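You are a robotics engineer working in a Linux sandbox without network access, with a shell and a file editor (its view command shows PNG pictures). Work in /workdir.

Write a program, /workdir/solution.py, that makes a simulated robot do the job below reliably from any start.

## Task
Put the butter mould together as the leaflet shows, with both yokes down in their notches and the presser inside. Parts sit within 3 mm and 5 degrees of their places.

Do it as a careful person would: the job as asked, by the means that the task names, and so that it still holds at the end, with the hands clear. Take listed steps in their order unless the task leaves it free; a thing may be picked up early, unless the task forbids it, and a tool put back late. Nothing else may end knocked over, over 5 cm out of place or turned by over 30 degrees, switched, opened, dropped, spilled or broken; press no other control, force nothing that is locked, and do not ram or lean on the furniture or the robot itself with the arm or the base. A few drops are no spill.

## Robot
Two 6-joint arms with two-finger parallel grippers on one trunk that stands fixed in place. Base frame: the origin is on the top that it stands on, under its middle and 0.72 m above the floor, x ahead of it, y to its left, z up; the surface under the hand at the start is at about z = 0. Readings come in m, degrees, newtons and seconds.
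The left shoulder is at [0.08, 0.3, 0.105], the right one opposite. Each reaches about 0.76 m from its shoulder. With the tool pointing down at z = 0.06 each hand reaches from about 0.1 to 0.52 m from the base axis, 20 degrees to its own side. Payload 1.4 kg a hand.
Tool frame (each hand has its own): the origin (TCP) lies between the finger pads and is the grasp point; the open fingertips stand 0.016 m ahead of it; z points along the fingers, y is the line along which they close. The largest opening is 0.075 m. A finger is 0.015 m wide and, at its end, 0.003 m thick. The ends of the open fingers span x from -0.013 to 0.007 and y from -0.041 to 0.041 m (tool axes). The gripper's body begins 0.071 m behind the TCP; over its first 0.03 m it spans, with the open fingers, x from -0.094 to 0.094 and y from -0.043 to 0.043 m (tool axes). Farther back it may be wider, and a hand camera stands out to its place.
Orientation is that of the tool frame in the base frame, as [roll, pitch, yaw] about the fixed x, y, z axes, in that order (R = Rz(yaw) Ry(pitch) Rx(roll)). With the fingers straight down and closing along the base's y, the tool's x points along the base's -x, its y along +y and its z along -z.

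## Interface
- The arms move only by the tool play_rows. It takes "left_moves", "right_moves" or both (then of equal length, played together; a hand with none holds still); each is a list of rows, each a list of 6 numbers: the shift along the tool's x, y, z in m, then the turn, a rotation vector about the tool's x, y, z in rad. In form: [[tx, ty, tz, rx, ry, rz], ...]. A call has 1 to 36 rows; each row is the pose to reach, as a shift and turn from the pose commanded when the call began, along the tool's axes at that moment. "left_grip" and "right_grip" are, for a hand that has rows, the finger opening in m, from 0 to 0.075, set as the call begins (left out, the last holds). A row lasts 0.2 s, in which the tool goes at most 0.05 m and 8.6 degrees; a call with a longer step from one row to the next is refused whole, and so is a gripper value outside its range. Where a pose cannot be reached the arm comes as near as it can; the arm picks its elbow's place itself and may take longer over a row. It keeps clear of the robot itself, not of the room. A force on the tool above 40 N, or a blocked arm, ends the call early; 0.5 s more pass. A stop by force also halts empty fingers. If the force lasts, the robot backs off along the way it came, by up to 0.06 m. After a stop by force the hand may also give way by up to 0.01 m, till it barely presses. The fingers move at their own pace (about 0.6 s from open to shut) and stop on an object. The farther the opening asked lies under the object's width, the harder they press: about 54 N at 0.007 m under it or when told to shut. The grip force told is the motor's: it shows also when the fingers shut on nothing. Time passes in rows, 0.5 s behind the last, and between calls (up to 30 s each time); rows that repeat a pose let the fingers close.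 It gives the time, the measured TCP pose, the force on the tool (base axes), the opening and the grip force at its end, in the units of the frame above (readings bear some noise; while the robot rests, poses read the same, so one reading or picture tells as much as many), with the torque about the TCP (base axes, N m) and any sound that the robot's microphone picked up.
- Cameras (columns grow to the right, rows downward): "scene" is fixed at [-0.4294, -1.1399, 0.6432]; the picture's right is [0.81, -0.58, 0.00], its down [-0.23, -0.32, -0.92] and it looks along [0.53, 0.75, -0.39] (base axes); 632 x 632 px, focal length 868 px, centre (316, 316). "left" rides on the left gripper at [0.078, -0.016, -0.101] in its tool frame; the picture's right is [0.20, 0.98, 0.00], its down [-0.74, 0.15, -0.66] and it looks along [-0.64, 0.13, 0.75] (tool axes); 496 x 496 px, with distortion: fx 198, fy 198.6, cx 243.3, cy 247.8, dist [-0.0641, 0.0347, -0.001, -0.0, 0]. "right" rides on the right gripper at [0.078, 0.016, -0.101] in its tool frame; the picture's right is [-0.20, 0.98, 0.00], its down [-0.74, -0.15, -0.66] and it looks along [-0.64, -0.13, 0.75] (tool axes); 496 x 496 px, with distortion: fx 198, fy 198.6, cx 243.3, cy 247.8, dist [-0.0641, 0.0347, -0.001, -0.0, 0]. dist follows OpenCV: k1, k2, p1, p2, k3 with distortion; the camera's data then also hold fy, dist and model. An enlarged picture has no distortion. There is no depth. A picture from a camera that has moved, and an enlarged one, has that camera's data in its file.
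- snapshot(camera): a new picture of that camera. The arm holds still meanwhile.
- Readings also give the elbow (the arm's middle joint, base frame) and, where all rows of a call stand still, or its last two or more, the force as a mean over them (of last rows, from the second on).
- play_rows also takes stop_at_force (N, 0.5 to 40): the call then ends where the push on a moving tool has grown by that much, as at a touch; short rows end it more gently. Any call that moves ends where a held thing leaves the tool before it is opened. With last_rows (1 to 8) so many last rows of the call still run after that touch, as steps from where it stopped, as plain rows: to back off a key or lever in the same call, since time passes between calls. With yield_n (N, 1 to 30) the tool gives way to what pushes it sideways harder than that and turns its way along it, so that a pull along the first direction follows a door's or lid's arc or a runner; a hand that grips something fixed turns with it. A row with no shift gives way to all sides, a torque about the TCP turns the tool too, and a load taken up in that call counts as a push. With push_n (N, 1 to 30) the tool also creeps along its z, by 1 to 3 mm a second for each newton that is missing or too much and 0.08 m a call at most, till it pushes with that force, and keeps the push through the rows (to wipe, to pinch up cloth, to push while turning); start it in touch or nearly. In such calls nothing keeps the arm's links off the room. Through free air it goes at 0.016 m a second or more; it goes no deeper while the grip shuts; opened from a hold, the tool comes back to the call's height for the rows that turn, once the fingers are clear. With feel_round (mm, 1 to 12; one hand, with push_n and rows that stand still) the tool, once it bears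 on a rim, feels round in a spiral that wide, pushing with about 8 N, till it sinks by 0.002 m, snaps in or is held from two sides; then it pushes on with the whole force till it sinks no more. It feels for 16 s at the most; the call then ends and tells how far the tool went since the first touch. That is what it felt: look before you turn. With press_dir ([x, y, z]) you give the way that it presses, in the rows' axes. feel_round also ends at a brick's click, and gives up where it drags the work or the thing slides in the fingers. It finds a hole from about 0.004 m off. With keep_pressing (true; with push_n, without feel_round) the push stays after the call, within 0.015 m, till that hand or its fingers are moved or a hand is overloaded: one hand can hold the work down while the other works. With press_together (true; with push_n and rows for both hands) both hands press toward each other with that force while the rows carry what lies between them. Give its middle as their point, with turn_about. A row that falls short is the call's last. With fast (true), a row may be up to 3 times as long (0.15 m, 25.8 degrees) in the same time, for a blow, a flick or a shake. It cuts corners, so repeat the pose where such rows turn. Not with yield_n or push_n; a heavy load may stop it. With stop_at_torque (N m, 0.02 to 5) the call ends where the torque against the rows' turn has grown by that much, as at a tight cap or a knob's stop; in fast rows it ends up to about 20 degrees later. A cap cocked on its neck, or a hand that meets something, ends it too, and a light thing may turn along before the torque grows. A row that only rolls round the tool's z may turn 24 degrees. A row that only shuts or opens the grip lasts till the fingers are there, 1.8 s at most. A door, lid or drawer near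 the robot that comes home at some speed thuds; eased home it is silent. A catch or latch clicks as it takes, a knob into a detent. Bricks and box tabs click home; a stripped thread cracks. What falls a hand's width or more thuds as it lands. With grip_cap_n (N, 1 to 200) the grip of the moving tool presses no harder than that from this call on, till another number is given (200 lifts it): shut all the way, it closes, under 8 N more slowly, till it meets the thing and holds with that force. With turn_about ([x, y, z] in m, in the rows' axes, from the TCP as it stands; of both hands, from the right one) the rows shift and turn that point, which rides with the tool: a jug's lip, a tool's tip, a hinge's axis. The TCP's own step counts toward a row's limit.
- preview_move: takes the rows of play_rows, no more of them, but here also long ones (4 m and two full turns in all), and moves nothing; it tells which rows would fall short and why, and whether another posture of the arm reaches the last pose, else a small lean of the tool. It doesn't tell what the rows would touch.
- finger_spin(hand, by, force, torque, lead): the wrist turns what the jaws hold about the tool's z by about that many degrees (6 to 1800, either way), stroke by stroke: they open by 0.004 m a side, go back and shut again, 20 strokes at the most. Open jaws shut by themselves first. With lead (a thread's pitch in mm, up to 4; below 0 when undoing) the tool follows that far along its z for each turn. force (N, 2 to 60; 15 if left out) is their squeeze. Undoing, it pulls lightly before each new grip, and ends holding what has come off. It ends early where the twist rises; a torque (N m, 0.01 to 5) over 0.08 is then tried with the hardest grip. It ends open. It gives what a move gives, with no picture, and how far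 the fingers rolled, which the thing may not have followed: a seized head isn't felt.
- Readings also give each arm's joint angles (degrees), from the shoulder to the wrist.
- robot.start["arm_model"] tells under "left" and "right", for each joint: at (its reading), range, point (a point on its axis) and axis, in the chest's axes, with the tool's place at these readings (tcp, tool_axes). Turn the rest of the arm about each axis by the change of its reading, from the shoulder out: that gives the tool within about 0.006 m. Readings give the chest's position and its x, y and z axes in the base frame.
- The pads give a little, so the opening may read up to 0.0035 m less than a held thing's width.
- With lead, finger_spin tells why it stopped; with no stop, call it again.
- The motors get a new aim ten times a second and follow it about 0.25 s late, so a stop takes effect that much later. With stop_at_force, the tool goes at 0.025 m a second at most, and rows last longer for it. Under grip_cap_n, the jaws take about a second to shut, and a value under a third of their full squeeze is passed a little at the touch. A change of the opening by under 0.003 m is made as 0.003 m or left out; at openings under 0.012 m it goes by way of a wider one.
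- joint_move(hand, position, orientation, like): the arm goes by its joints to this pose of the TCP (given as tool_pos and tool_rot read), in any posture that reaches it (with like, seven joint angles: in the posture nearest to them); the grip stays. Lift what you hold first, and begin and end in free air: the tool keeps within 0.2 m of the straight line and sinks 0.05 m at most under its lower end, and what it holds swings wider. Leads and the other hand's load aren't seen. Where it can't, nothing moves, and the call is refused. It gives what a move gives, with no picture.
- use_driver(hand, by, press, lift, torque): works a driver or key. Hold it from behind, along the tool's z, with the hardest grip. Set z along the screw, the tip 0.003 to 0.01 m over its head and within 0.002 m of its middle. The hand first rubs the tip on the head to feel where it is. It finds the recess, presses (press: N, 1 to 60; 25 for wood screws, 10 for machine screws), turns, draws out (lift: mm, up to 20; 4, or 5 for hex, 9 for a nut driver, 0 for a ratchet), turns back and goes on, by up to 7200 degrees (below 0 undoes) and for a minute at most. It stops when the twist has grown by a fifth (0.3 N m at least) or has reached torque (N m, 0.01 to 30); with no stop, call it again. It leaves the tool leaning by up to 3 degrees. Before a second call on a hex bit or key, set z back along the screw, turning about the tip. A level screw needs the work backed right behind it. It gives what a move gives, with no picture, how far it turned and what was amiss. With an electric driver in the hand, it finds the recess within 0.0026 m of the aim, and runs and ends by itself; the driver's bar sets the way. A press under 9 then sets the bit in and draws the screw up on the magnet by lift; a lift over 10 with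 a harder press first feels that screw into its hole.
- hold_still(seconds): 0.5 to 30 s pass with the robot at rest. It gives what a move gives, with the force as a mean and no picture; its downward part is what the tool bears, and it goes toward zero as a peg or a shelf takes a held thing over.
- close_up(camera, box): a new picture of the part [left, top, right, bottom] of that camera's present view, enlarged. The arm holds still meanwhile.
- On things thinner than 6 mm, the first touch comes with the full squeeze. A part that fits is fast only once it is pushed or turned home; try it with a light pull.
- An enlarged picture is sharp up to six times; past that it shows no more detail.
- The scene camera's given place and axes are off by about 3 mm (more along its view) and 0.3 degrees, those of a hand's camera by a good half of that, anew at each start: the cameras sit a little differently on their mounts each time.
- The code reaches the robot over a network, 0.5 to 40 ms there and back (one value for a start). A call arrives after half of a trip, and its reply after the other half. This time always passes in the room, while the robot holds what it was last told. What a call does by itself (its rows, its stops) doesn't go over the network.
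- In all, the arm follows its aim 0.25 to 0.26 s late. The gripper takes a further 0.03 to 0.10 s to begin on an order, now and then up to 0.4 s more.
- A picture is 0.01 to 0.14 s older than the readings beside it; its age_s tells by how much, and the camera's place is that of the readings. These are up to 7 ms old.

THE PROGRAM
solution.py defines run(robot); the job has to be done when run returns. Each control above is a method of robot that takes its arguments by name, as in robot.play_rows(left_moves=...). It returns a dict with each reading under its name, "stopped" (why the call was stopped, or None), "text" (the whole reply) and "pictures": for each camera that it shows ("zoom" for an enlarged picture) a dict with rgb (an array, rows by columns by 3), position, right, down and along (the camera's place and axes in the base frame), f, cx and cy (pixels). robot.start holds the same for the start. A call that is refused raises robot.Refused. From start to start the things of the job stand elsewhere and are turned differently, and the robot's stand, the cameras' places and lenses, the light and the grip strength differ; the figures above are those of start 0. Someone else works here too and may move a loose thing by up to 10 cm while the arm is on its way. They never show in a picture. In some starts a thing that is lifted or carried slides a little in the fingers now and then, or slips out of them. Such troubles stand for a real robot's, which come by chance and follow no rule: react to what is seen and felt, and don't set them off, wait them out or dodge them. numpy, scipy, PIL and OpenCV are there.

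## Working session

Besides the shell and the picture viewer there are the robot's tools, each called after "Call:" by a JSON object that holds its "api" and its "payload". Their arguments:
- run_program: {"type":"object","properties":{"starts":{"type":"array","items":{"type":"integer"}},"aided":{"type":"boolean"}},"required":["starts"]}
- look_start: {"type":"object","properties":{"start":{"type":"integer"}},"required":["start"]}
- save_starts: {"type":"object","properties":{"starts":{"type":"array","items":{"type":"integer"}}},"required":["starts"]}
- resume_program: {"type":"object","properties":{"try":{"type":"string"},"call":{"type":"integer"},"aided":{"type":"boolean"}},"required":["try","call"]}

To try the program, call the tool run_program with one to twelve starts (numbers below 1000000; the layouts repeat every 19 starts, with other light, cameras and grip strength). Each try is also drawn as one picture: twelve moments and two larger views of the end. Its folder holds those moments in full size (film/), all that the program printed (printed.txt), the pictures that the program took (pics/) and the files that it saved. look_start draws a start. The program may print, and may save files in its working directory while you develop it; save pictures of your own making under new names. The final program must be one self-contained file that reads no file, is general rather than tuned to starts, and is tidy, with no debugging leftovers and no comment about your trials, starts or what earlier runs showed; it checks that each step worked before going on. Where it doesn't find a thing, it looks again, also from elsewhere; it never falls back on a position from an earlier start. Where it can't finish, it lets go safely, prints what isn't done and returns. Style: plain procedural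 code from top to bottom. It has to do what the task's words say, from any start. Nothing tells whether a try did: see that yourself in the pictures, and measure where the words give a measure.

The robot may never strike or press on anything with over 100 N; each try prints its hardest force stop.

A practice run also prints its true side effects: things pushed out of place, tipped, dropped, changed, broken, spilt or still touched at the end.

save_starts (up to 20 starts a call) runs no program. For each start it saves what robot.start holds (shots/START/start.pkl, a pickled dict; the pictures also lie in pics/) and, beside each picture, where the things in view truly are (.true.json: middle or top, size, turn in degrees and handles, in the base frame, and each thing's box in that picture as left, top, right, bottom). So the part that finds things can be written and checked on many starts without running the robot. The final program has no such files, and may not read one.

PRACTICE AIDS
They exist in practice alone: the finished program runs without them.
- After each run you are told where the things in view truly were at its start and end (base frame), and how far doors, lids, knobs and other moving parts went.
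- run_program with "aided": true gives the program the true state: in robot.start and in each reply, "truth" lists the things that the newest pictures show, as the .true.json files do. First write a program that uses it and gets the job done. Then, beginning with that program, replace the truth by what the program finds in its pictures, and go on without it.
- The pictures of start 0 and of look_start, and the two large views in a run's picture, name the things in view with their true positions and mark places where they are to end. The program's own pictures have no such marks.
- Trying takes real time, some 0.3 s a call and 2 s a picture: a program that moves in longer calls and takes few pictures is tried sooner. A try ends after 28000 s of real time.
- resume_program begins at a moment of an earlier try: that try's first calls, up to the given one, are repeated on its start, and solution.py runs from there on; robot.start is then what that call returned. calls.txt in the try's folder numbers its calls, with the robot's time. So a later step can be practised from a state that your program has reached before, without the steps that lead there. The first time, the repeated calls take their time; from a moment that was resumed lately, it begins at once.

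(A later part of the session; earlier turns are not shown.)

```bash
cd /workdir; cp solution.py dev/debug_build_056.py; cp dev/solution_053.py solution.py; cat src/a_geom.py
```

```text
"""Put the butter mould together: two sides, two ends, two yokes, the presser.

The parts are known shapes. Their edges are matched to the pictures, which
tells both where they are and how far the arms are from what they read. Each
part is then led into its place along a path on which the fit guides it.

Lengths are in metres and angles in radians, except that at() and the tables
of shapes and paths are in millimetres, and turn() and these tables in degrees.
"""
import copy
import itertools

import cv2
import numpy as np
from numpy.linalg import inv, norm
from scipy.ndimage import distance_transform_edt, gaussian_filter1d, maximum_filter1d
from scipy.spatial.transform import Rotation

MM = 1e-3
DEG = np.pi / 180
HANDS = ("left", "right")
BOTH = (1, -1)


class Setback(Exception):
    """A step did not work. The job goes on from how things then stand."""


# ---------------------------------------------------------------- geometry

def at(x=0, y=0, z=0):
    pose = np.eye(4)
    pose[:3, 3] = x * MM, y * MM, z * MM
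    return pose


def spin(axis, angle):
    """Poses turned about axis 0, 1 or 2, one for each angle."""
    angle = np.asarray(angle, float)
    pose = np.tile(np.eye(4), angle.shape + (1, 1))
    a, b = (axis + 1) % 3, (axis + 2) % 3
    pose[..., a, a] = pose[..., b, b] = np.cos(angle)
    pose[..., b, a] = np.sin(angle)
    pose[..., a, b] = -np.sin(angle)
    return pose


def turn(x=0, y=0, z=0):
    return spin(2, z * DEG) @ spin(1, y * DEG) @ spin(0, x * DEG)


def pose_of(twist):
    """Poses for shifts and rotation vectors."""
    pose = np.tile(np.eye(4), twist.shape[:-1] + (1, 1))
    pose[..., :3, :3] = Rotation.from_rotvec(twist[..., 3:]).as_matrix()
    pose[..., :3, 3] = twist[..., :3]
    return pose


def levelled(pose, z):
    """A pose stood upright at this height."""
    return at(*pose[:2, 3] / MM, z / MM) @ spin(2, np.arctan2(pose[1, 0], pose[0, 0]))


def twist_of(pose):
    return np.concatenate([pose[..., :3, 3], Rotation.from_matrix(pose[..., :3, :3]).as_rotvec()], -1)


def moved(pose, points):
    return points @ np.swapaxes(pose[..., :3, :3], -1, -2) + pose[..., None, :3, 3]


def corners(box):
    return np.array(list(itertools.product(*box)))


def lattice(box, step):
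    """Points on the faces of a box, no farther apart than step."""
    axes = [np.linspace(lo, hi, int(np.ceil((hi - lo) / step)) + 1) for lo, hi in box]
    points = corners(axes)
    return points[np.isclose(points[:, :, None], np.asarray(box)).any((1, 2))]


# -------------------------------------------------------------- kinematics

JOINT_LOW = np.array([-115, -45, 20, -87, -75, -117]) * DEG
JOINT_HIGH = np.array([115, 105, 155, 87, 75, 117]) * DEG


def arm_frames(arm, q):
    """Frames of the upper arm, the forearm, the wrist and the tool at joint angles q."""
    shoulder = arm["foot"] @ spin(2, q[..., 0]) @ at(20) @ spin(1, q[..., 1])
    forearm = shoulder @ at(z=264) @ spin(1, q[..., 2])
    wrist = forearm @ at(-60, 0, 245) @ spin(1, q[..., 3]) @ at(z=74)
    return shoulder, forearm, wrist, wrist @ spin(0, q[..., 4]) @ spin(2, q[..., 5]) @ at(44, 0, 166)


def tool_at(arm, q):
    return arm_frames(arm, q)[3]


def joints_for(arm, tool):
    """Joint angles for tool poses, elbow up; NaN where a pose is out of reach."""
    wrist = inv(arm["foot"]) @ tool @ at(-44, 0, -166)
    x, y, z = (wrist[..., i, 3] for i in range(3))
    heading = np.arctan2(y, x)
    axes = spin(2, -heading) @ wrist
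    pitch = np.arctan2(axes[..., 0, 2], axes[..., 2, 2]) % (2 * np.pi)
    out = np.hypot(x, y) - 0.020 - 0.074 * np.sin(pitch)
    up = z - 0.074 * np.cos(pitch)
    upper, fore = 0.264, np.hypot(0.245, 0.060)
    cosine = (out ** 2 + up ** 2 - upper ** 2 - fore ** 2) / (2 * upper * fore)
    bend = np.arccos(np.where(np.abs(cosine) < 1.03, cosine.clip(-1, 1), np.nan))
    shoulder = np.arctan2(out, up) - np.arctan2(fore * np.sin(bend), upper + fore * np.cos(bend))
    elbow = bend + np.arctan2(0.060, 0.245)
    return np.stack([heading, shoulder, elbow, pitch - shoulder - elbow,
                     -np.arcsin(np.clip(axes[..., 1, 2], -1, 1)),
                     np.arctan2(axes[..., 1, 0], axes[..., 1, 1])], -1)


def jacobian(arm, q, point=np.eye(4)):
    """Twist of a frame fixed to the tool, in its own axes, for each joint's turn."""
    here = inv(tool_at(arm, q) @ point)
    return twist_of(here @ tool_at(arm, q + 1e-5 * np.eye(6)) @ point).T / 1e-5


# ------------------------------------------------------------------ shapes
# A part's frame has its origin in the middle of its underside, x along its
# length and z up. A tone is the log brightness of a face that looks up, that
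# of an upright face, and the log ratio of red to blue, all against the bench.

def span(middle, width):
    return [middle - width / 2, middle + width / 2]


def block(length, width, height):
    return [span(0, length), span(0, width), [0, height]]


def within(boxes, points):
    return ((points[..., None, :] > boxes[..., 0]) & (points[..., None, :] < boxes[..., 1])).all(-1).any(-1)


def face_samples(boxes, bounds):
    """Points scattered over the outside of some boxes, and the normal at each."""
    rng = np.random.default_rng(0)
    points = rng.uniform(bounds[:, 0] - MM, bounds[:, 1] + MM, (30000, 3))
    normals = rng.choice(np.r_[np.eye(3), -np.eye(3)], len(points))
    on_face = within(boxes, points - MM * normals) & ~within(boxes, points + MM * normals)
    return np.float32([points[on_face][:400], normals[on_face][:400]])


def make_shape(tone, solid, cut=(), rounds=()):
    """Boxes and edge samples of solid less cut, and of round lengths on the z axis, each as radius, bottom and top."""
    solid, cut = (np.reshape(b, (-1, 3, 2)) * MM for b in (solid, cut))
    grid = [np.unique(np.concatenate([solid, cut])[:, axis]) for axis in range(3)]
    cells = np.stack(np.meshgrid(*[(g[1:] + g[:-1]) / 2 for g in grid], indexing="ij"), -1)
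    full = within(solid, cells) & ~within(cut, cells)

    boxes, covered = [], ~full
    for low in np.argwhere(full):
        if not covered[tuple(low)]:
            high = low + 1
            for axis, step in enumerate(np.eye(3, dtype=int)):
                while high[axis] < full.shape[axis] and full[tuple(map(slice, low, high + step))].all():
                    high += step
            covered[tuple(map(slice, low, high))] = True
            boxes.append([[g[a], g[b]] for g, a, b in zip(grid, low, high)])

    points, along, outward, edge = [], [], [], []
    for a in range(3):
        b, c = (a + 1) % 3, (a + 2) % 3
        padded = np.pad(full, 1).transpose(a, b, c)
        for j, k in np.ndindex(len(grid[b]), len(grid[c])):
            start = 0
            for around, stretch in itertools.groupby(map(tuple, padded[:, j:j + 2, k:k + 2].reshape(-1, 4))):
                stop = start + len(list(stretch))
                if sum(around) % 2:
                    first, last = grid[a][start - 1], grid[a][stop - 1]
                    count = max(min(7, int((last - first) / MM)), int((last - first) / (4 * MM)))
                    away = np.array([0, *(np.array(around) @ [[1, 1], [1, -1], [-1, 1], [-1, -1]])])
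                    edge += [len(edge)] * count
                    for place in np.linspace(first, last, count + 2)[1:-1]:
                        points.append(np.roll([place, grid[b][j], grid[c][k]], a))
                        along.append(np.eye(3)[a])
                        outward.append(np.roll(away, a))
                start = stop

    # The outline of something round is sampled on its axis, with the radius to either side.
    radii, hull = [0] * len(points), list(solid)
    for radius, *ends in np.multiply(rounds, MM):
        hull.append([span(0, 2 * radius), span(0, 2 * radius), ends])
        boxes += [[span(0, 2 * radius * np.cos(a)), span(0, 2 * radius * np.sin(a)), ends]
                  for a in np.arange(11, 90, 22.5) * DEG]
        for way in BOTH:
            edge += [len(edge)] * 7
            points += [[0, 0, z] for z in np.linspace(*ends, 13)[3:-3]]
            along += [[0, 0, 1]] * 7
            outward += [[0, 0, 0]] * 7
            radii += [way * 1.01 * radius] * 7
    boxes = np.array(boxes)
    bounds = np.stack([boxes[..., 0].min(0), boxes[..., 1].max(0)], -1)
    return {"tone": tone, "boxes": boxes, "points": np.array(points), "along": np.array(along), "radii": np.c_[radii],
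            "outward": np.array(outward, float), "edge": np.array(edge), "hull": np.array(hull),
            "bounds": bounds, "middle": at(*bounds.mean(1) / MM), "faces": face_samples(boxes, bounds),
            "skin": np.vstack([lattice(box, 16 * MM) for box in hull])}


SHAPES = {
    "base": make_shape((0.41, -0.10, 0.56), [block(204, 108, 22)],
                       [[span(0, 184.8), span(36 * s, 12.8), [12, 22]] for s in BOTH]
                       + [[span(60 * s, 10.8), span(0, 72), [12, 22]] for s in BOTH]),
    "side": make_shape((0.39, -0.08, 0.60), [block(184, 12, 75)],
                       [[span(60 * s, 11), [-6, -2], [0, 75]] for s in BOTH]
                       + [[span(78 * s, 15), span(0, 12), [67, 75]] for s in BOTH]),
    "end": make_shape((0.04, -0.39, 0.94), [block(66.8, 10, 75)]),
    "yoke": make_shape((-0.28, -0.75, 0.62), [block(109, 14, 38)], [block(85, 14, 22)]),
    "presser": make_shape((0.25, -0.09, 0.68), [block(108, 58, 14)], rounds=[(9, 14, 74), (14, 76, 92)]),
    "side rack": make_shape((-0.36, -0.85, 0.64), [block(212, 86, 18)],
                            [[span(0, 185), span(28 * s, 13), [8, 18]] for s in BOTH]),
    "end rack": make_shape((-0.36, -0.85, 0.66), [block(95, 80, 18)],
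                           [[span(0, 68), span(26 * s, 11), [8, 18]] for s in BOTH]),
    "leaflet": make_shape((0.75, 0.75, 0.10), [[span(0, 420), [0, 305], [0, 2]]]),
}
THINGS = ("base", "side rack", "end rack", "leaflet", "presser",
          "side 1", "side 2", "end 1", "end 2", "yoke 1", "yoke 2")
FIXED = ("side rack", "end rack", "leaflet")
IN_RACK = {"side rack": {"side 1": at(0, 28, 8), "side 2": at(0, -28, 8)},
           "end rack": {"end 1": at(0, 26, 8), "end 2": at(0, -26, 8)}}
LEAFLET_LEAN = turn(x=60, z=-90)
KNOB = np.array([span(0, 14), span(0, 14), [78, 94]]) * MM
HOLLOW = np.array([block(112, 62, 85)]) * MM
WORKSPACE = np.array([[[0, 620], [-740, 740], [-10, 200]]]) * MM

# The places of the parts in the base's frame, in the leaflet's order. The
# sides' housings look inward.
SEATS = {
    "side": [turn(z=a) @ at(0, 36, 12) for a in (0, 180)],
    "end": [turn(z=a) @ at(0, 60, 12) for a in (90, 270)],
    "yoke": [turn(z=a) @ at(0, 78, 57) for a in (90, 270)],
    "presser": [at(z=22)],
}
# Turns that leave a part looking the same.
SAME = {"side": [turn()], "end": [turn(), turn(z=180)], "yoke": [turn(), turn(z=180)],
        "presser": [turn(), turn(z=180)]}
# Turns about its middle that leave a part's outline much the same.
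ALIKE = {"side": [turn(z=180), turn(x=180), turn(y=180)], "end": [turn(y=90)], "yoke": [turn(x=180)], "presser": []}


def kind_of(name):
    return name.rstrip(" 12")


def shape_of(name):
    return SHAPES[kind_of(name)]


def bottom_of(name, pose):
    """The height of a thing's lowest point."""
    return moved(pose, shape_of(name)["skin"])[..., 2].min(-1)


def laid(kind, rotation, point=(0, 0, 0)):
    """The pose of a part that rests on the bench turned like this, with this point of it over the origin."""
    x, y, _ = rotation[:3, :3] @ point
    return at(-x, -y, -bottom_of(kind, rotation) / MM) @ rotation


# How a part may stand or lie on the bench, by how many new grasps it takes to get it upright.
FLAT, ON_END = [turn(x=90), turn(x=-90)], [turn(y=90), turn(y=-90)]
ON_KNOB = [turn(x=102), turn(x=-102), turn(y=118.5), turn(y=-118.5)]
LYING = {"side": [FLAT], "end": [FLAT + ON_END], "yoke": [ON_END, [*FLAT, turn(x=180)]], "presser": [ON_KNOB]}
STANCES = {kind: [[laid(kind, rotation) for rotation in level] for level in [[turn()], *LYING[kind]]] for kind in LYING}


def squared(name, pose):
    """The nearest pose in which a part rests squarely on the bench."""
    stance = max(sum(STANCES[kind_of(name)], []), key=lambda stance: stance[2, :3] @ pose[2, :3])
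    return levelled(pose @ inv(stance), 0) @ stance


def look_alikes(name, pose):
    middle = shape_of(name)["middle"]
    return [pose @ middle @ rotation @ inv(middle) for rotation in ALIKE[kind_of(name)]]


# One finger in the tool's frame, from its inner face outward.
FINGER = np.array([[x, y, z] for x, thick, z in [(7, 4, 17), (-9, 4, 17), (20, 17, -55), (22, 17, -72),
                                                 (-44, 12, -42), (-70, 17, -68)]
                   for y in (0, thick)]) * MM

# The arm as balls (x, y, z, radius) in the frames that arm_frames() gives.
FINGER_BALLS = np.array([[x, radius, z, radius] for z, back, front, radius in
                         [(14, -7, 5, 2), (4, -13, 6, 2.6), (-6, -18, 7, 3.3), (-18, -25, 9, 4.2),
                          (-30, -32, 10, 5), (-44, -40, 12, 6), (-58, -53, 14, 7)]
                         for x in np.linspace(back, front, int((front - back) / 14) + 2)]) * MM
LINK_BALLS = [np.array(balls) * MM for balls in (
    [[0, 0, z, 45] for z in (120, 155, 190, 225, 264)],
    [[-40, 0, 0, 50]] + [[-60, 0, z, 40] for z in (35, 70, 105, 140, 175, 210, 245)],
    [[0, 0, -35, 42], [0, 0, 0, 40], [-35, 0, 0, 40], [-65, 0, 0, 40]],
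    [[x, y, -78, 14] for x in np.linspace(-82, 6, 5) for y in np.linspace(-43, 43, 5)]
    + [[-44, 0, z, 34] for z in (-105, -135)]
    + [[0, 0, -128, 16], [25, 0, -124, 16], [52, 0, -120, 18], [85, 0, -110, 30]])]
TRUNK = at(z=110) @ turn(y=-20)
TRUNK_BALLS = np.array([[0, 0, 0.05, 0.06], *([*moved(TRUNK, [[0, 0, z]])[0], 0.03] for z in np.arange(0, 0.55, 0.02))])


def fingers(opening):
    return [(FINGER + [0, opening / 2, 0]) * [1, s, 1] for s in BOTH]


def arm_balls(arm, q, opening):
    """Middles, at joint angles q, and radii of the balls that cover the arm."""
    both = [(FINGER_BALLS + [0, opening / 2, 0, 0]) * [1, s, 1, 1] for s in BOTH]
    links = LINK_BALLS[:3] + [np.vstack(LINK_BALLS[3:] + both)]
    middles = [moved(frame, balls[:, :3]) for frame, balls in zip(arm_frames(arm, q), links)]
    return np.concatenate(middles, -2), np.vstack(links)[:, 3]
```

```bash
cd /workdir; sed -n 1,400p src/b_vision.py
```

```text
# ------------------------------------------------------------------ belief
# The belief holds the poses of the things, for each camera the offsets of its
# arm's joints and a further slack of its pose, and one covariance over all of
# these. A thing that is on a hand or on the base has its pose in that frame.

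CAMERAS = HANDS + ("scene",)
SLOT = {key: np.arange(6) + 6 * i for i, key in enumerate(
    [(camera, part) for camera in CAMERAS for part in ("offset", "slack")] + list(THINGS))}


def spread(x, y, z, about_x, about_y, about_z, frame=np.eye(4)):
    """Covariance of a twist with these deviations along and about the axes of a frame."""
    deviations = np.array([x * MM, y * MM, z * MM, about_x * DEG, about_y * DEG, about_z * DEG])
    axes = np.kron(np.eye(2), frame[:3, :3])
    axes[:3, 3:] = np.cross(frame[:3, 3], frame[:3, :3].T).T
    return axes @ np.diag(deviations ** 2) @ axes.T


def lying_spread(pose, shift, yaw):
    """Covariance, in its own axes, of a thing that may shift and turn on the bench."""
    level = np.eye(4)
    level[:3, :3] = pose[:3, :3].T
    return spread(shift, shift, 0.02 * shift, 0.02 * yaw, 0.02 * yaw, yaw, level)


def held_spread(name, pose, shift):
    """Covariance, in its own axes, of a part that may slide in the fingers. The presser may also roll between them."""
    roll = shift if name == "presser" else 0.05
    return spread(shift, 0.05, shift, 0.5 * roll, 1.3 * shift, roll, inv(pose))


def seated_spread(name):
    """Covariance, in its own axes, of a part with the play that it has in its place."""
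    return spread(0.3, 0.3, 0.2, 2.5 if kind_of(name) == "side" else 0.4, 0.1, 0.2)


SLACK = spread(2, 2, 2, 0.35, 0.35, 0.35)


def new_belief(arms):
    belief = {"pose": {}, "on": {}, "cov": np.eye(6 * len(SLOT)) * 1e-10,
              "offset": {camera: np.zeros(6) for camera in CAMERAS},
              "slack": {camera: np.zeros(6) for camera in CAMERAS}}
    for hand, arm in arms.items():
        to_joints = inv(jacobian(arm, arm["q"]))
        widen(belief, (hand, "offset"),
              to_joints @ spread(9, 9, 7, 3, 3, 3) @ to_joints.T + np.eye(6) * (0.3 * DEG) ** 2)
        widen(belief, (hand, "slack"), SLACK)
    widen(belief, ("scene", "slack"), spread(3, 3, 5, 0.3, 0.3, 0.3))
    return belief


def widen(belief, key, cov):
    belief["cov"][np.ix_(SLOT[key], SLOT[key])] += cov


def fade(belief, key, kept, cov):
    """Keep only this share of what is known of an unknown; the rest has this covariance."""
    belief["cov"][SLOT[key]] *= kept
    belief["cov"][:, SLOT[key]] *= kept
    widen(belief, key, (1 - kept ** 2) * cov)


def put(belief, name, pose, cov, on=None):
    belief["pose"][name] = pose
    belief["on"][name] = on
    fade(belief, name, 0, cov)


def corrected(belief, change):
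    belief = copy.deepcopy(belief)
    for camera, part in itertools.product(CAMERAS, ("offset", "slack")):
        belief[part][camera] += change[SLOT[camera, part]]
    for name, pose in belief["pose"].items():
        belief["pose"][name] = pose @ pose_of(change[SLOT[name]])
    return belief


def standing(belief):
    """The poses in the robot's frame of the things that no hand holds."""
    return {name: belief["pose"]["base"] @ pose if belief["on"][name] else pose
            for name, pose in belief["pose"].items() if belief["on"][name] not in HANDS}


def true_tool(belief, arm, q):
    return tool_at(arm, q + belief["offset"][arm["hand"]]) @ pose_of(belief["slack"][arm["hand"]])


def motor_joints(belief, arm, tool):
    """What the joints have to read for the tool to be truly at these poses."""
    return joints_for(arm, tool @ inv(pose_of(belief["slack"][arm["hand"]]))) - belief["offset"][arm["hand"]]


# ---------------------------------------------------------------- pictures

def camera_pose(picture):
    pose = np.eye(4)
    pose[:3, :3] = Rotation.from_matrix(np.transpose([picture[k] for k in ("right", "down", "along")])).as_matrix()
    pose[:3, 3] = picture["position"]
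    return pose


def as_tones(logs):
    return np.stack([logs.mean(-1), logs[..., 0] - logs[..., 2]], -1)


def make_view(belief, camera, picture, arms):
    """A picture with its camera, its tones against the bench, and what the robot leaves open of it."""
    colours = cv2.GaussianBlur(picture["rgb"].astype(np.float32), (0, 0), 0.7) + 12
    arm = arms.get(camera)
    view = {"camera": camera, "arms": copy.deepcopy(arms), "colours": colours, "given": camera_pose(picture),
            "f": picture["f"], "centre": np.array([picture["cx"], picture["cy"]]) - 0.5}
    hidden = np.zeros(colours.shape[:2], np.uint8)
    if arm:
        view["arms"][camera]["q"] = joints_for(arm, view["given"] @ inv(arm["mount"]))
        palm = corners([[-0.1, 0.021], [-0.058, 0.058], [-0.13, -0.066]])
        for points in fingers(arm["width"]) + [palm]:
            paint(hidden, view, moved(inv(arm["mount"]), points))
        rays = pixel_rays(view, np.indices(hidden.shape)[::-1].reshape(2, -1).T) @ arm["mount"][:3, :3].T
        hidden[(rays[:, 2] < -0.45 * rays[:, 0]).reshape(hidden.shape)] = 1
    balls = list(TRUNK_BALLS)
    for other in arms.values():
        if other is not arm:
            balls += [*np.c_[arm_balls(other, other["q"] + belief["offset"][other["hand"]], other["width"])],
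                      [*other["foot"][:3, 3], 0.06]]
    balls = np.array(balls)
    for middle, radius in zip(moved(from_world(belief, view), balls[:, :3]), balls[:, 3]):
        if middle[2] > 0.1:
            cv2.circle(hidden, project(view, middle).astype(int), int(radius * view["f"] / middle[2]), 1, -1)
    view["open"] = cv2.erode(1 - hidden, np.ones((7, 7), np.uint8), borderValue=0) > 0
    tones = as_tones(np.log(colours))
    grey = view["open"] & (np.abs(tones[..., 1]) < 0.2) & (np.abs(tones[..., 0] - 4.6) < 0.5)
    view["tones"] = tones - (np.median(tones[grey], 0) if grey.sum() > 500 else np.float32([4.65, 0]))
    return view


def from_world(belief, view):
    """The pose of the robot's frame in that of the view's camera."""
    arm = view["arms"].get(view["camera"])
    if arm:
        return inv(true_tool(belief, arm, arm["q"]) @ arm["mount"])
    return inv(view["given"] @ pose_of(belief["slack"][view["camera"]]))


def project(view, points):
    return points[..., :2] / np.maximum(points[..., 2:], 0.01) * view["f"] + view["centre"]


def pixel_rays(view, pixels):
    return np.c_[(pixels - view["centre"]) / view["f"], np.ones(len(pixels))]


def paint(mask, view, points):
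    if points[:, 2].max() > 0.02:
        cv2.fillConvexPoly(mask, cv2.convexHull(project(view, points).round().astype(np.int32)), 1)


def lookup(layer, pixels):
    """Values of a layer at pixels; outside it, those of its rim."""
    column = np.clip(pixels[..., 0] + 0.5, 0, layer.shape[1] - 1).astype(int)
    row = np.clip(pixels[..., 1] + 0.5, 0, layer.shape[0] - 1).astype(int)
    return layer[row, column]


def in_camera(belief, view):
    """The poses of the known things in the camera's frame, and the direction of up."""
    world = from_world(belief, view)
    poses = {name: world @ pose for name, pose in standing(belief).items()}
    for arm in view["arms"].values():
        if arm["load"]:
            poses[arm["load"]] = world @ true_tool(belief, arm, arm["q"]) @ belief["pose"][arm["load"]]
    return poses, world[:3, 2]


def cast(poses, up, rays):
    """For rays from the camera: how far the first thing is, in ray lengths, and its tone there."""
    reach = np.full(len(rays), np.inf)
    tone = np.zeros((len(rays), 2))
    for name, pose in poses.items():
        shape = shape_of(name)
        eye = inv(pose)[:3, 3]
        pace = 1 / (rays @ pose[:3, :3] + 1e-12)
        ends = (shape["bounds"] - eye[:, None]) * pace[:, :, None]
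        near = np.flatnonzero(ends.min(2).max(1).clip(0) < ends.max(2).min(1))
        ends = (shape["boxes"] - eye[:, None]) * pace[near, None, :, None]
        entries = ends.min(3)
        entry = entries.max(2)
        entry[(entry > ends.max(3).min(2)) | (entry < 0)] = np.inf
        first = entry.argmin(1)
        hit = entry.min(1) < reach[near]
        which = near[hit]
        axis = entries[hit, first[hit]].argmax(1)
        reach[which] = entry.min(1)[hit]
        lit = (-np.sign(pace[which, axis]) * (up @ pose[:3, :3])[axis]).clip(0)
        if name == "base" or name in IN_RACK:
            lit *= eye[2] + reach[which] / pace[which, 2] > 15 * MM
        top, upright, red = shape["tone"]
        tone[which] = np.c_[upright + (top - upright) * lit, np.full(len(which), red)]
    return reach, tone


def edge_points(pose, shape):
    """The edge samples of a shape in the frame of the camera that sees it at this pose."""
    points = moved(pose, shape["points"])
    aside = np.cross(points, pose[:3, 2])
    return points + shape["radii"] * aside / norm(aside, axis=1, keepdims=True)


def visible_edges(belief, view, names):
    """The edge samples of these things that should show, with the step in tone across each."""
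    poses, up = in_camera(belief, view)
    edges = {"name": [], "index": [], "step": [], "axis": [], "fellows": [], "own": []}
    for name in names:
        shape, pose = shape_of(name), poses[name]
        points = edge_points(pose, shape) + 0.1 * MM * shape["outward"] @ pose[:3, :3].T
        pixels = project(view, points)
        # The near half of what a hand holds lies before its fingers.
        own = (belief["on"][name] == view["camera"]) & (moved(belief["pose"][name], shape["points"])[:, 0] > 15 * MM)
        own &= ((pixels > 8) & (pixels < len(view["open"]) - 8)).all(1)
        index = np.flatnonzero((points[:, 2] > 0.03) & (own | lookup(view["open"], pixels)))
        index = index[cast(poses, up, points[index])[0] > 1]
        pixels, normals, _ = edge_geometry(view, pose, shape, index)
        step = np.zeros((len(index), 2))
        for shown, scene in ((True, poses), (False, {name: pose})):
            rows = lookup(view["open"], pixels) == shown
            for way in BOTH:
                step[rows] += way * cast(scene, up, pixel_rays(view, (pixels + way * 1.3 * normals)[rows]))[1]
        strong = norm(step, axis=1) > np.where(shape["radii"][index, 0], 0.4, 0.25)
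        index = index[strong]
        edges["name"] += [name] * len(index)
        edges["index"] += list(index)
        edges["step"] += list(step[strong])
        edges["axis"] += list(shape["along"][index].argmax(1))
        edges["fellows"] += list(np.bincount(shape["edge"][index])[shape["edge"][index]])
        edges["own"] += list(own[index])
    return {key: np.array(values) for key, values in edges.items()}


def edge_geometry(view, pose, shape, index):
    """Pixels and normals of edge samples, and how a shift of the sample moves it along the normal."""
    points = edge_points(pose, shape)[index]
    pixels = project(view, points)
    along = project(view, points + MM * shape["along"][index] @ pose[:3, :3].T) - pixels
    normals = along[:, ::-1] * [1, -1] / (norm(along, axis=1, keepdims=True) + 1e-9)
    depth = np.maximum(points[:, 2:], 0.01)
    return pixels, normals, np.c_[normals, -(normals * points[:, :2] / depth).sum(1)] * view["f"] / depth


def linearise(belief, view, edges):
    """Pixels and normals of the edges, and their motion along the normals with each unknown."""
    poses, _ = in_camera(belief, view)
    count, camera = len(edges["name"]), view["camera"]
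    carrier = inv(view["arms"][camera]["mount"]) if camera in HANDS else np.eye(4)
    pixels, normals, slope = np.zeros((count, 2)), np.zeros((count, 2)), np.zeros((count, 6 * len(SLOT)))
    for name in np.unique(edges["name"]):
        rows = np.flatnonzero(edges["name"] == name)
        shape, pose, index = shape_of(name), poses[name], edges["index"][rows]
        pixels[rows], normals[rows], pull = edge_geometry(view, pose, shape, index)
        movers = [(name, pose, 1), ((camera, "slack"), carrier, -1)]
        on = belief["on"][name]
        if on:
            movers.append(((on, "slack") if on in HANDS else on, pose @ inv(belief["pose"][name]), 1))
        for key, frame, sign in movers:
            along = sign * pull @ frame[:3, :3]
            lever = moved(inv(frame) @ pose, shape["points"][index])
            slope[np.ix_(rows, SLOT[key])] += np.c_[along, np.cross(lever, along)]
    for hand, arm in view["arms"].items():
        slope[:, SLOT[hand, "offset"]] = slope[:, SLOT[hand, "slack"]] @ jacobian(arm, arm["q"])
    return pixels, normals, slope


def profiles(view, edges, pixels, normals, reach):
    """Along each normal, every half pixel within reach: the gradient in the expected direction."""
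    offsets = np.arange(-2 * reach - 1, 2 * reach + 2) / 2
    line = pixels[:, None] + offsets[:, None] * normals[:, None]
    colours = 0
    for aside in (-1.2, 0, 1.2):
        spots = (line + aside * (normals[:, ::-1] * [1, -1])[:, None]).astype(np.float32)
        colours += cv2.remap(view["colours"], spots, None, cv2.INTER_CUBIC, borderMode=cv2.BORDER_REPLICATE)
    # A logarithm would shift an edge toward its dark side, so short profiles are only scaled.
    tones = as_tones(np.log(colours.clip(1)) if reach > 5 else colours / colours.mean(1, keepdims=True))
    direction = edges["step"] * [0.7, 1]
    direction /= norm(direction, axis=1, keepdims=True)
    shown = lookup(view["open"], line[:, 1:-1]) | edges["own"][:, None]
    return ((tones[:, 2:] - tones[:, :-2]) * direction[:, None]).sum(2) * shown


def ridges(gradient):
    return (gradient > 0.02) & (gradient >= maximum_filter1d(gradient, 5, axis=1))


def rough_change(belief, view, edges, rows, unknowns, rng):
    """Search some unknowns, within their covariance, for the change that best lays these edges on the picture's."""
    change = np.zeros(6 * len(SLOT))
    if len(rows) < 25:
        return change
    rows = rng.permutation(rows)[:350]
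    edges = {key: values[rows] for key, values in edges.items()}
    pixels, normals, slope = linearise(belief, view, edges)
    root = np.linalg.cholesky(belief["cov"][np.ix_(unknowns, unknowns)] + 1e-12 * np.eye(len(unknowns)))
    slope = slope[:, unknowns] @ root
    doubt = np.percentile(norm(slope, axis=1), 80)
    if doubt < 0.8:
        return change
    reach = int(min(4 * doubt + 4, 70))
    gradient = profiles(view, edges, pixels, normals, reach)
    marks = ridges(gradient) * (gradient / 0.07).clip(0, 1)
    marks[:, [0, -1]] = 0
    tries = rng.normal(size=(2500, len(unknowns))) * 1.2
    tries[0] = 0
    for scatter in (0.45, 0.28, 0.17, 0.1, 0.06, 0.04):
        blur = 2 * max(0.7, 0.8 * scatter * doubt)
        worth = (gaussian_filter1d(marks, blur, axis=1) * blur * 2.5).clip(0, 1).astype(np.float32)
        bins = (2 * (tries @ slope.T + reach) + 0.5).clip(0, 4 * reach).astype(int)
        score = worth[np.arange(len(rows)), bins].mean(1) - 1.4 * (tries ** 2).sum(1) / len(rows)
        best = tries[np.argsort(-score)[:30]]
        tries = np.vstack([best, np.zeros(len(unknowns)),
                           np.repeat(best, 25, 0) + scatter * rng.normal(size=(750, len(unknowns)))])
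    change[unknowns] = root @ best[0]
    return change


def nearest_ridges(view, edges, pixels, normals, reach):
    """How far along its normal each edge lies in the picture, and how clearly it shows."""
    gradient = profiles(view, edges, pixels, normals, reach + 1)
    offsets = np.arange(-2 * reach - 2, 2 * reach + 3) / 2
    worth = ridges(gradient) * gradient.clip(0, 0.15) * np.exp(-(offsets / reach) ** 2)
    peak = worth[:, 1:-1].argmax(1) + 1
    before, top, after = (gradient[np.arange(len(peak)), peak + i] for i in (-1, 0, 1))
    fine = (0.25 * (before - after) / np.minimum(before - 2 * top + after, -1e-6)).clip(-0.5, 0.5)
    return offsets[peak] + fine, (top / 0.06).clip(0, 1) * (worth[:, 1:-1].max(1) > 0)


def share_found(found, axes):
    """The share of a thing's edges that were found; less if those of one direction are mostly missing."""
    by_axis = [found[axes == axis].mean() + 0.3 for axis in range(3) if (axes == axis).sum() >= 20]
    return min([found.sum() / max(len(found), 1)] + by_axis)


def match(prior, view, names, rng, guess=0):
    """The belief after matching these things to the view, and for each: edges in view, and the share found.

    The search begins with the offsets of the camera's arm changed by guess.
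    """
    nothing = copy.deepcopy(prior), {name: (0, 0.0) for name in names}
    unknowns = np.r_[SLOT[view["camera"], "offset"], SLOT[view["camera"], "slack"]]
    change = np.zeros(6 * len(SLOT))
    change[unknowns[:6]] = guess
    edges = visible_edges(corrected(prior, change), view, names)
    if len(edges["name"]) < 10:
        return nothing
    rows = np.flatnonzero([prior["on"][name] not in HANDS for name in edges["name"]])
    change += rough_change(corrected(prior, change), view, edges, rows, unknowns, rng)
    edges = visible_edges(corrected(prior, change), view, names)
    for name in sorted(names):
        rows = np.flatnonzero([name in (other, prior["on"][other]) for other in edges["name"]])
        on = prior["on"][name]
        unknowns = np.r_[SLOT[name], SLOT[on, "slack"]] if on in HANDS and on != view["camera"] else SLOT[name]
        change += rough_change(corrected(prior, change), view, edges, rows, unknowns, rng)

    stiffness = inv(prior["cov"])
    for step, reach in enumerate((4, 3, 3, 2, 2, 2, 2)):
        belief = corrected(prior, change)
        if step in (0, 3):
            edges = visible_edges(belief, view, names)
            if len(edges["name"]) < 10:
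                return nothing
        pixels, normals, slope = linearise(belief, view, edges)
        offset, clear = nearest_ridges(view, edges, pixels, normals, reach)
        # The samples of one edge share most of their error. The bevels of a part
        # close to the lens, and the leaflet's print, pass for their edges.
        blur = np.where(edges["own"], 2, 1) * np.where(edges["name"] == "leaflet", 2.2, 1)
        weight = clear / (1 + (3.5 * offset / reach) ** 2) / (0.4 + 0.1 * edges["fellows"]) / blur ** 4
        total = stiffness + slope.T @ (slope * weight[:, None])
        change += np.linalg.solve(total, slope.T @ (weight * offset) - stiffness @ change)
    belief = corrected(prior, change)
    belief["cov"] = (inv(total) + inv(total).T) / 2
    found = (np.abs(offset) < np.where(edges["own"], 1.7, 1)) & (clear > 0.5)
    each = {name: edges["name"] == name for name in names}
    return belief, {name: (rows.sum(), share_found(found[rows], edges["axis"][rows])) for name, rows in each.items()}


def group_of(belief, name):
    """The things that go together under this name, with their poses in its frame."""
    return {name: np.eye(4), **{other: pose for other, pose in belief["pose"].items() if belief["on"][other] == name}}


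def tally(seen, names):
    """How many edge samples of these things are in view, and the share of them found."""
    count = sum(seen[name][0] for name in names)
    return count, sum(seen[name][0] * seen[name][1] for name in names) / max(count, 1)


def loosened(belief, names):
    """The belief with room for these things to have been pushed."""
    belief = copy.deepcopy(belief)
    for name in names:
        lean = 4 if kind_of(name) in ("side", "end") else 0
```

```bash
cd /workdir; sed -n 400,770p src/b_vision.py
```

```text
        lean = 4 if kind_of(name) in ("side", "end") else 0
        widen(belief, name, lying_spread(belief["pose"][name], 10, 6) + spread(0, 0, 0, lean, 0, 0))
    return belief


def slips(name, pose):
    """The poses of a part that has slid down in the fingers or turned about their pads, with spread and handicap."""
    for depth in (0, 9, 18, 27):
        slid = pose @ at(z=-depth)
        yield slid, held_spread(name, slid, 5), 0.03 + 0.002 * depth
    for angle in range(-32, 33, 8):
        turned = at(z=10) @ turn(y=angle) @ at(z=-10) @ pose
        yield turned, spread(0.7, 0, 0.7, 0, 4, 0, inv(turned) @ at(z=10)), 0.002 * abs(angle)


def best_slip(belief, view, name, seen, rng, guess):
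    """The belief with the slip of a part in the fingers that suits a view clearly better than none, if there is one."""
    best, best_worth = None, max(seen[1] + 0.18, 0.55)
    for pose, cov, handicap in slips(name, belief["pose"][name]):
        trial = copy.deepcopy(belief)
        trial["pose"][name] = pose
        widen(trial, name, cov)
        count, share = match(trial, view, [name], rng, guess)[1][name]
        worth = share * min(count / seen[0], 1) ** 0.5 - handicap
        if count >= 25 and worth > best_worth:
            best, best_worth = trial, worth
    return best


def best_match(state, view, names):
    """The best of several matches. The camera of an arm whose errors are not yet known gets more of them."""
    prior, camera, rng = state["belief"], view["camera"], state["rng"]
    slot = SLOT[camera, "offset"]
    attempts, enough = (3, 0.7) if camera in state["trusted"] else (12, 0.85)
    best, best_share, guess = None, -1, 0
    for attempt in range(attempts):
        belief, seen = match(prior, view, names, rng, guess)
        count, share = tally(seen, set(names) - {"leaflet"})
        if share > best_share:
            best, best_share = (belief, seen), share
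        if best_share > enough or count == 0:
            break
        if attempt % 2:
            guess = 0.7 * rng.multivariate_normal(np.zeros(6), prior["cov"][np.ix_(slot, slot)])
        else:
            guess = best[0]["offset"][camera] - prior["offset"][camera]
    return best


def update(state, view):
    """Take a view into the belief, and note in it which things it confirms and which it contradicts."""
    prior, camera = state["belief"], view["camera"]
    names = [name for name in prior["pose"] if name != "leaflet" or not state["surveyed"]]

    def share(seen, name):
        return tally(seen, group_of(prior, name))[1]

    def below(limit, count):
        return [name for name in names if tally(seen, group_of(prior, name))[0] >= count and share(seen, name) < limit]

    belief, seen = best_match(state, view, names)
    count, overall = tally(seen, set(names) - {"leaflet"})
    if count > 200 and overall > 0.8:
        state["trusted"].add(camera)
    if camera not in state["trusted"]:
        view.update(seen=seen, confirms=set(), denies=set())
        return
    guess = belief["offset"][camera] - prior["offset"][camera]
    for name in below(0.7, 35):
        slipped = prior["on"][name] in HANDS and best_slip(prior, view, name, seen[name], state["rng"], guess)
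        if slipped:
            prior = slipped
            belief, seen = match(prior, view, names, state["rng"], guess)
    doubtful = [name for name in below(0.7, 35) if name not in FIXED and prior["on"][name] is None]
    if doubtful:
        again = match(loosened(prior, doubtful), view, names, state["rng"], guess)[1]
        pushed = [name for name in doubtful
                  if again[name][0] >= 25 and share(again, name) > max(share(seen, name) + 0.15, 0.7)]
        if pushed:
            prior = loosened(prior, pushed)
            belief, seen = match(prior, view, names, state["rng"], guess)
    astray = {member for name in below(0.5, 20) for member in group_of(prior, name)}
    if astray:
        belief, again = match(prior, view, [name for name in names if name not in astray], state["rng"], guess)
        seen.update(again)
    state["belief"] = belief
    view.update(seen=seen, confirms={name for name in names if name not in astray and seen[name][0] >= 25},
                denies={name for name in astray if seen[name][0] >= 40})


# ------------------------------------------------------------------ search

def outline_pairs(group, rest, face, margin):
    """Points just inside and just outside the faces of a resting group that look this way, and their tones."""
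    inner, outer, tones = [], [], []
    for member, pose in group.items():
        shape, pose = shape_of(member), rest @ pose
        points, outward = moved(pose, shape["points"]), shape["outward"] @ pose[:3, :3].T
        rim = outward @ face > 0.5
        rim &= points @ face > (points[rim] @ face).max() - 3 * MM
        for along in shape["along"].T:
            index = np.flatnonzero(rim & (along > 0))
            index = index[np.linspace(0, len(index) - 1, min(len(index), 14)).astype(int)]
            flat = (outward[index] - face) * margin
            inner += list(points[index] - flat)
            outer += list(points[index] + flat)
            tones += [shape["tone"][::2]] * len(index)
    return np.array(inner), np.array(outer), np.array(tones)


def explained(belief, view, but=()):
    """The pixels that known things cover."""
    mask = np.zeros(view["open"].shape, np.uint8)
    for name, pose in in_camera(belief, view)[0].items():
        if name not in but:
            for box in shape_of(name)["boxes"]:
                paint(mask, view, moved(pose, corners(box)))
    return mask > 0


def likely_poses(belief, view, group, rest):
    """The poses on the bench at which the view best shows the outline of a resting group of things."""
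    world = from_world(belief, view)
    free = view["open"] & ~explained(belief, view, group)
    layers = np.dstack([cv2.GaussianBlur(view["tones"], (0, 0), 0.8), free]).astype(np.float32)
    if "leaflet" in group:
        inner, outer, tones = outline_pairs(group, rest, rest[:3, 2], 9 * MM)
        spots, yaws = corners([np.arange(0.36, 0.7, 0.01), np.arange(-0.7, 0.7, 0.01), [0]]), np.arange(-36, 37, 3)
    else:
        inner, outer, tones = outline_pairs(group, rest, np.eye(3)[2], 3.5 * MM)
        spots, yaws = corners([np.arange(0.04, 0.66, 0.005), np.arange(-0.8, 0.8, 0.005), [0]]), np.arange(-88, 89, 4)
        middle = lookup(layers, project(view, moved(world, spots + [0, 0, inner[:, 2].min()])))
        spots = spots[(middle[:, 1] > 0.25) & (middle[:, 2] > 0)][:30000]
    if len(spots) == 0:
        return []
    origins = moved(world, spots).astype(np.float32)[:, None]
    score = np.zeros((len(yaws), len(spots)))
    for i, yaw in enumerate(yaws):
        axes = (world @ turn(z=yaw))[:3, :3].T
        a, b = (cv2.remap(layers, project(view, origins + points @ axes).astype(np.float32), None, cv2.INTER_NEAREST)
                for points in (inner, outer))
        suits = (np.abs(a[..., 0] - tones[:, 0]) < 0.55) & (np.abs(a[..., 1] - tones[:, 1]) < 0.35) & (a[..., 2] > 0)
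        score[i] = (suits * ((a - b)[..., :2].max(2) / 0.2).clip(0, 1)).mean(1)
    poses = []
    while len(poses) < 4 and score.max() > 0.3:
        i, j = np.unravel_index(score.argmax(), score.shape)
        poses.append(at(*spots[j] / MM) @ turn(z=yaws[i]) @ rest)
        score[np.ix_(np.abs((yaws - yaws[i] + 90) % 180 - 90) < 20, norm(spots - spots[j], axis=1) < 0.018)] = 0
    return poses


def tone_share(belief, view, name, box):
    """The share of what should show of a thing, within a box in its frame, that has about its tone in the view."""
    poses, up = in_camera(belief, view)
    rays = moved(poses[name], np.random.default_rng(0).uniform(*box.T, size=(400, 3)))
    reach, tone = cast(poses, up, rays)
    mine = np.isfinite(reach) & (cast({name: poses[name]}, up, rays)[0] <= reach)
    mine &= lookup(view["open"], project(view, rays))
    error = np.abs(lookup(view["tones"], project(view, rays[mine])) - tone[mine])
    return (error < [0.6, 0.35]).all(1).sum() / max(mine.sum(), 40)


def fringe_share(belief, view, names):
    """The share of the pixels right around these things that show wood which is not accounted for."""
    near, known = (cv2.dilate(explained(belief, view, but).astype(np.uint8), np.ones((size, size))) > 0
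                   for but, size in ((set(THINGS) - set(names), 13), ((), 5)))
    return (near & ~known & view["open"] & (view["tones"][..., 1] > 0.35)).sum() / max((near & ~known).sum(), 1)


def search_upright(state, view, name):
    """Seek an upright thing all over a view, and take it into the belief if it is there."""
    best, best_share = None, 0.55 if name == "leaflet" else 0.68
    rest = LEAFLET_LEAN if name == "leaflet" else levelled(state["belief"]["pose"].get(name, np.eye(4)), 0)
    group = {**group_of(state["belief"], name), **IN_RACK.get(name, {})}
    for pose in likely_poses(state["belief"], view, group, at(*-rest[:3, 3] / MM) @ rest):
        trial = copy.deepcopy(state["belief"])
        for member, local in group.items():
            if trial["on"].get(member) != "base":
                put(trial, member, pose @ local, lying_spread(pose @ local, 10, 3))
        trial, seen = match(trial, view, list(group), state["rng"])
        count, share = tally(seen, group)
        expected = sum(len(shape_of(member)["points"]) for member in group)
        if (share > best_share and count > 0.2 * expected and fringe_share(trial, view, group) < 0.2
                and tone_share(trial, view, name, shape_of(name)["bounds"]) > 0.65):
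            best, best_share = trial, share
    if best:
        state["belief"] = best
    return best is not None


def forget(belief, name):
    for member in [*group_of(belief, name), *IN_RACK.get(name, {})]:
        belief["pose"].pop(member, None)
        belief["on"].pop(member, None)


def relief_cells(points):
    return (points[..., :2] + [0, 0.85]) / (2 * MM)


def relief(belief):
    """A map of how high the known things stand over the bench."""
    heights = np.zeros((850, 330), np.float32)
    for name, pose in standing(belief).items():
        for box in shape_of(name)["boxes"] if name != "leaflet" else ():
            points = moved(pose, corners(box))
            outline = cv2.convexHull(relief_cells(points).round().astype(np.int32))
            heights = np.maximum(heights, cv2.fillConvexPoly(heights * 0, outline, points[:, 2].max()))
    return cv2.erode(heights, np.ones((3, 3)))


def rested(shape, poses, heights):
    """Poses raised or lowered to touch what is under them. They may sink as deep as the slot of a rack."""
    points = moved(poses, shape["faces"][0, :200])
    sunk = (lookup(heights, relief_cells(points)) - points[..., 2]).max(1)
    poses[:, 2, 3] += np.maximum(np.clip(0, sunk - 11 * MM, sunk + MM), -moved(poses, shape["skin"])[..., 2].min(1))
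    return poses


def misfit(tones, expected):
    """How far tones are from the expected ones, less what a sheen explains: that makes wood brighter and paler."""
    error = tones - expected
    sheen = (error @ np.float32([0.2, -0.8])).clip(0, 0.18)
    return ((error[..., 0] - sheen) / 0.35) ** 2 + ((error[..., 1] + sheen) / 0.17) ** 2


def add_backdrop(belief, view):
    """Note for each pixel of a view how badly the known things explain it, and at what depth and spot they put it."""
    view["world"] = from_world(belief, view)
    camera = inv(view["world"])
    rays = pixel_rays(view, np.indices(view["open"].shape)[::-1].reshape(2, -1).T)
    depth, expected = cast(*in_camera(belief, view), rays)
    tones = view["tones"].reshape(-1, 2)
    bench = np.isinf(depth)
    expected[bench, 0] = tones[bench, 0]
    depth[bench] = -camera[2, 3] / (rays[bench] @ camera[2, :3]).clip(None, -0.01)
    spots = moved(camera, rays * depth[:, None])
    shown = view["open"].ravel() & (expected[:, 1] != SHAPES["leaflet"]["tone"][2]) & within(WORKSPACE, spots)
    # Between the sides the wood lies in shadow, and between the ends too it tells nothing.
    if belief["on"].get("side 1") == belief["on"].get("side 2") == "base":
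        hollow = within(HOLLOW, moved(inv(belief["pose"]["base"]), spots))
        expected[hollow] = np.c_[np.minimum(expected, tones)[hollow, 0], expected[hollow, 1] + 0.15]
        if belief["on"].get("end 1") == belief["on"].get("end 2") == "base":
            shown &= ~hollow
    layers = np.c_[tones, misfit(tones, expected).clip(0, 4), depth * shown]
    view["spots"] = spots.reshape(*view["open"].shape, 3)
    view["backdrop"] = np.float32(layers.reshape(*view["open"].shape, 4))


def cover(shape, poses, view, count=400):
    """How much better a part at each of these poses explains a view than its backdrop does."""
    top, upright, red = shape["tone"]
    points, normals = shape["faces"][:, :count]
    bright = upright + (top - upright) * (poses[:, 2, :3] @ normals.T).clip(0)
    poses = np.float32(view["world"] @ poses)
    points, normals = moved(poses, points), normals @ poses[:, :3, :3].swapaxes(1, 2)
    facing = (-(normals * points).sum(2) / norm(points, axis=2)).clip(0)
    seen = cv2.remap(view["backdrop"], np.float32(project(view, points)), None, cv2.INTER_NEAREST)
    gain = seen[..., 2] - misfit(seen[..., :2], np.dstack([bright, np.full_like(bright, red)])).clip(0, 6)
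    return (gain * facing * (points[..., 2] < seen[..., 3] + 5 * MM)).mean(1)


def tumbled_poses(shape, view, heights, near, rng):
    """The poses near a spot, lying or leaning anyhow, in which a part best covers what a view leaves unexplained."""
    top, upright, red = shape["tone"]
    _, _, unexplained, depth = view["backdrop"].transpose(2, 0, 1)
    likely = (unexplained - misfit(view["tones"], [(top + upright) / 2, red]) > 1.5) & (depth > 0)
    likely &= norm((view["spots"] - near)[..., :2], axis=2) < 0.3
    spots = view["spots"][cv2.erode(likely.astype(np.uint8), np.ones((3, 3))) > 0]
    if len(spots) < 60:
        return []
    count, children = 6000, 30
    askew = pose_of(np.c_[np.zeros((count, 3)), rng.normal(size=(count, 3)) * 14 * DEG])
    askew[:, :3, :3] @= rng.choice(Rotation.create_group("O").as_matrix(), count)
    poses = spin(2, rng.uniform(0, 2 * np.pi, count)) @ askew
    poses[:, :2, 3] = rng.choice(spots, count)[:, :2] + rng.normal(size=(count, 2)) * 12 * MM
    poses = rested(shape, poses @ inv(shape["middle"]), heights)
    poses = poses[np.argsort(-cover(shape, poses, view, 120))[:40]]
    for scatter in (14, 12, 10, 8, 6, 5, 4, 3, 2, 2):
        size = len(poses) * children, 6
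        steps = rng.normal(size=size) * (rng.random(size) < 0.6) * scatter * ([MM] * 3 + [DEG] * 3)
        steps[::children] = 0
        poses = np.repeat(poses, children, 0) @ shape["middle"] @ pose_of(steps) @ inv(shape["middle"])
        score = cover(shape, rested(shape, poses, heights), view)
        best = score.reshape(-1, children).argmax(1) + np.arange(0, len(poses), children)
        best = best[np.argsort(-score[best])[:len(best) * 7 // 8]]
        poses = poses[best]
    return list(poses[score[best] > 0.25][:5])


def surfaced(belief, name):
    """The belief with a part that it puts into the bench brought up, along the line on which it is least sure."""
    pose = belief["pose"][name]
    sunk = max(-bottom_of(name, pose), 0)
    slope = np.r_[pose[2, :3], np.cross(shape_of(name)["middle"][:3, 3], pose[2, :3])]
    gain = belief["cov"][:, SLOT[name]] @ slope
    return corrected(belief, gain * sunk / (gain[SLOT[name]] @ slope))


def matched_at(belief, view, name, pose, rng):
    """The belief with a part matched to a view from about this pose, the edges in view and the share of them found."""
    middle = shape_of(name)["middle"]
    for _ in range(2):
        trial = copy.deepcopy(belief)
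        put(trial, name, pose, spread(7, 7, 7, 7, 7, 7, middle))
        trial, seen = match(trial, view, [name], rng)
        trial = surfaced(trial, name)
        pose = trial["pose"][name]
    resting = squared(name, pose)
    if norm(twist_of(inv(resting @ middle) @ pose @ middle) / ([8 * MM] * 3 + [9 * DEG] * 3)) < 1:
        square = copy.deepcopy(belief)
        put(square, name, resting, lying_spread(resting, 8, 4))
        square, again = match(square, view, [name], rng)
        if again[name][1] > seen[name][1] - 0.06:
            return square, *again[name]
    return trial, *seen[name]


def worth_of(shown, share, covered):
    """How well a pose is borne out: by the share of the edges in view, the share of these found, and its cover."""
    return shown * (share - 0.65) + 0.2 * covered


def search_tumbled(state, view, name):
    """Seek a part, however it lies, and take it into the belief if it is there.

    Where something only resembles it, that is noted as the place to look at next.
    """
    shape, rng = shape_of(name), state["rng"]
    belief = copy.deepcopy(state["belief"])
    forget(belief, name)
    add_backdrop(belief, view)
    poses = tumbled_poses(shape, view, relief(belief), state["near"][name], rng)
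    best, best_worth = None, 0.17
    for pose in poses + [alike for pose in poses for alike in look_alikes(name, pose)]:
        trial, count, share = matched_at(belief, view, name, pose, rng)
        shown, covered = count / len(shape["points"]), cover(shape, trial["pose"][name][None], view)[0]
        worth = worth_of(shown, share, covered)
        if share > 0.8 and shown > 0.25 and covered > 0.3 and worth > best_worth:
            best, best_worth = trial, worth
    if best is None:
        if poses:
            state["hint"][name] = (poses[0] @ shape["middle"])[:3, 3]
        return False
    state["belief"] = best
    return True


def matched_through(sights, name, pose, spreads, rng):
    """Match a part to several views in turn, each with its belief, from about this pose in the base's frame.

    The views are gone through once for each spread. Gives worth, shares of the edges in view and found, and pose.
    """
    shape = shape_of(name)
    for cov in spreads:
        results = []
        for belief, view in sights:
            trial = copy.deepcopy(belief)
            put(trial, name, pose, cov, "base")
            trial, seen = match(trial, view, [name], rng)
            pose, cov = trial["pose"][name], trial["cov"][np.ix_(SLOT[name], SLOT[name])]
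            results.append((*seen[name], cover(shape, standing(trial)[name][None], view)[0]))
    counts, shares, covered = np.transpose(results)
    shown, share = counts.mean() / len(shape["points"]), counts @ shares / max(counts.sum(), 1)
    return worth_of(shown, share, covered.mean()), shown, share, pose
```

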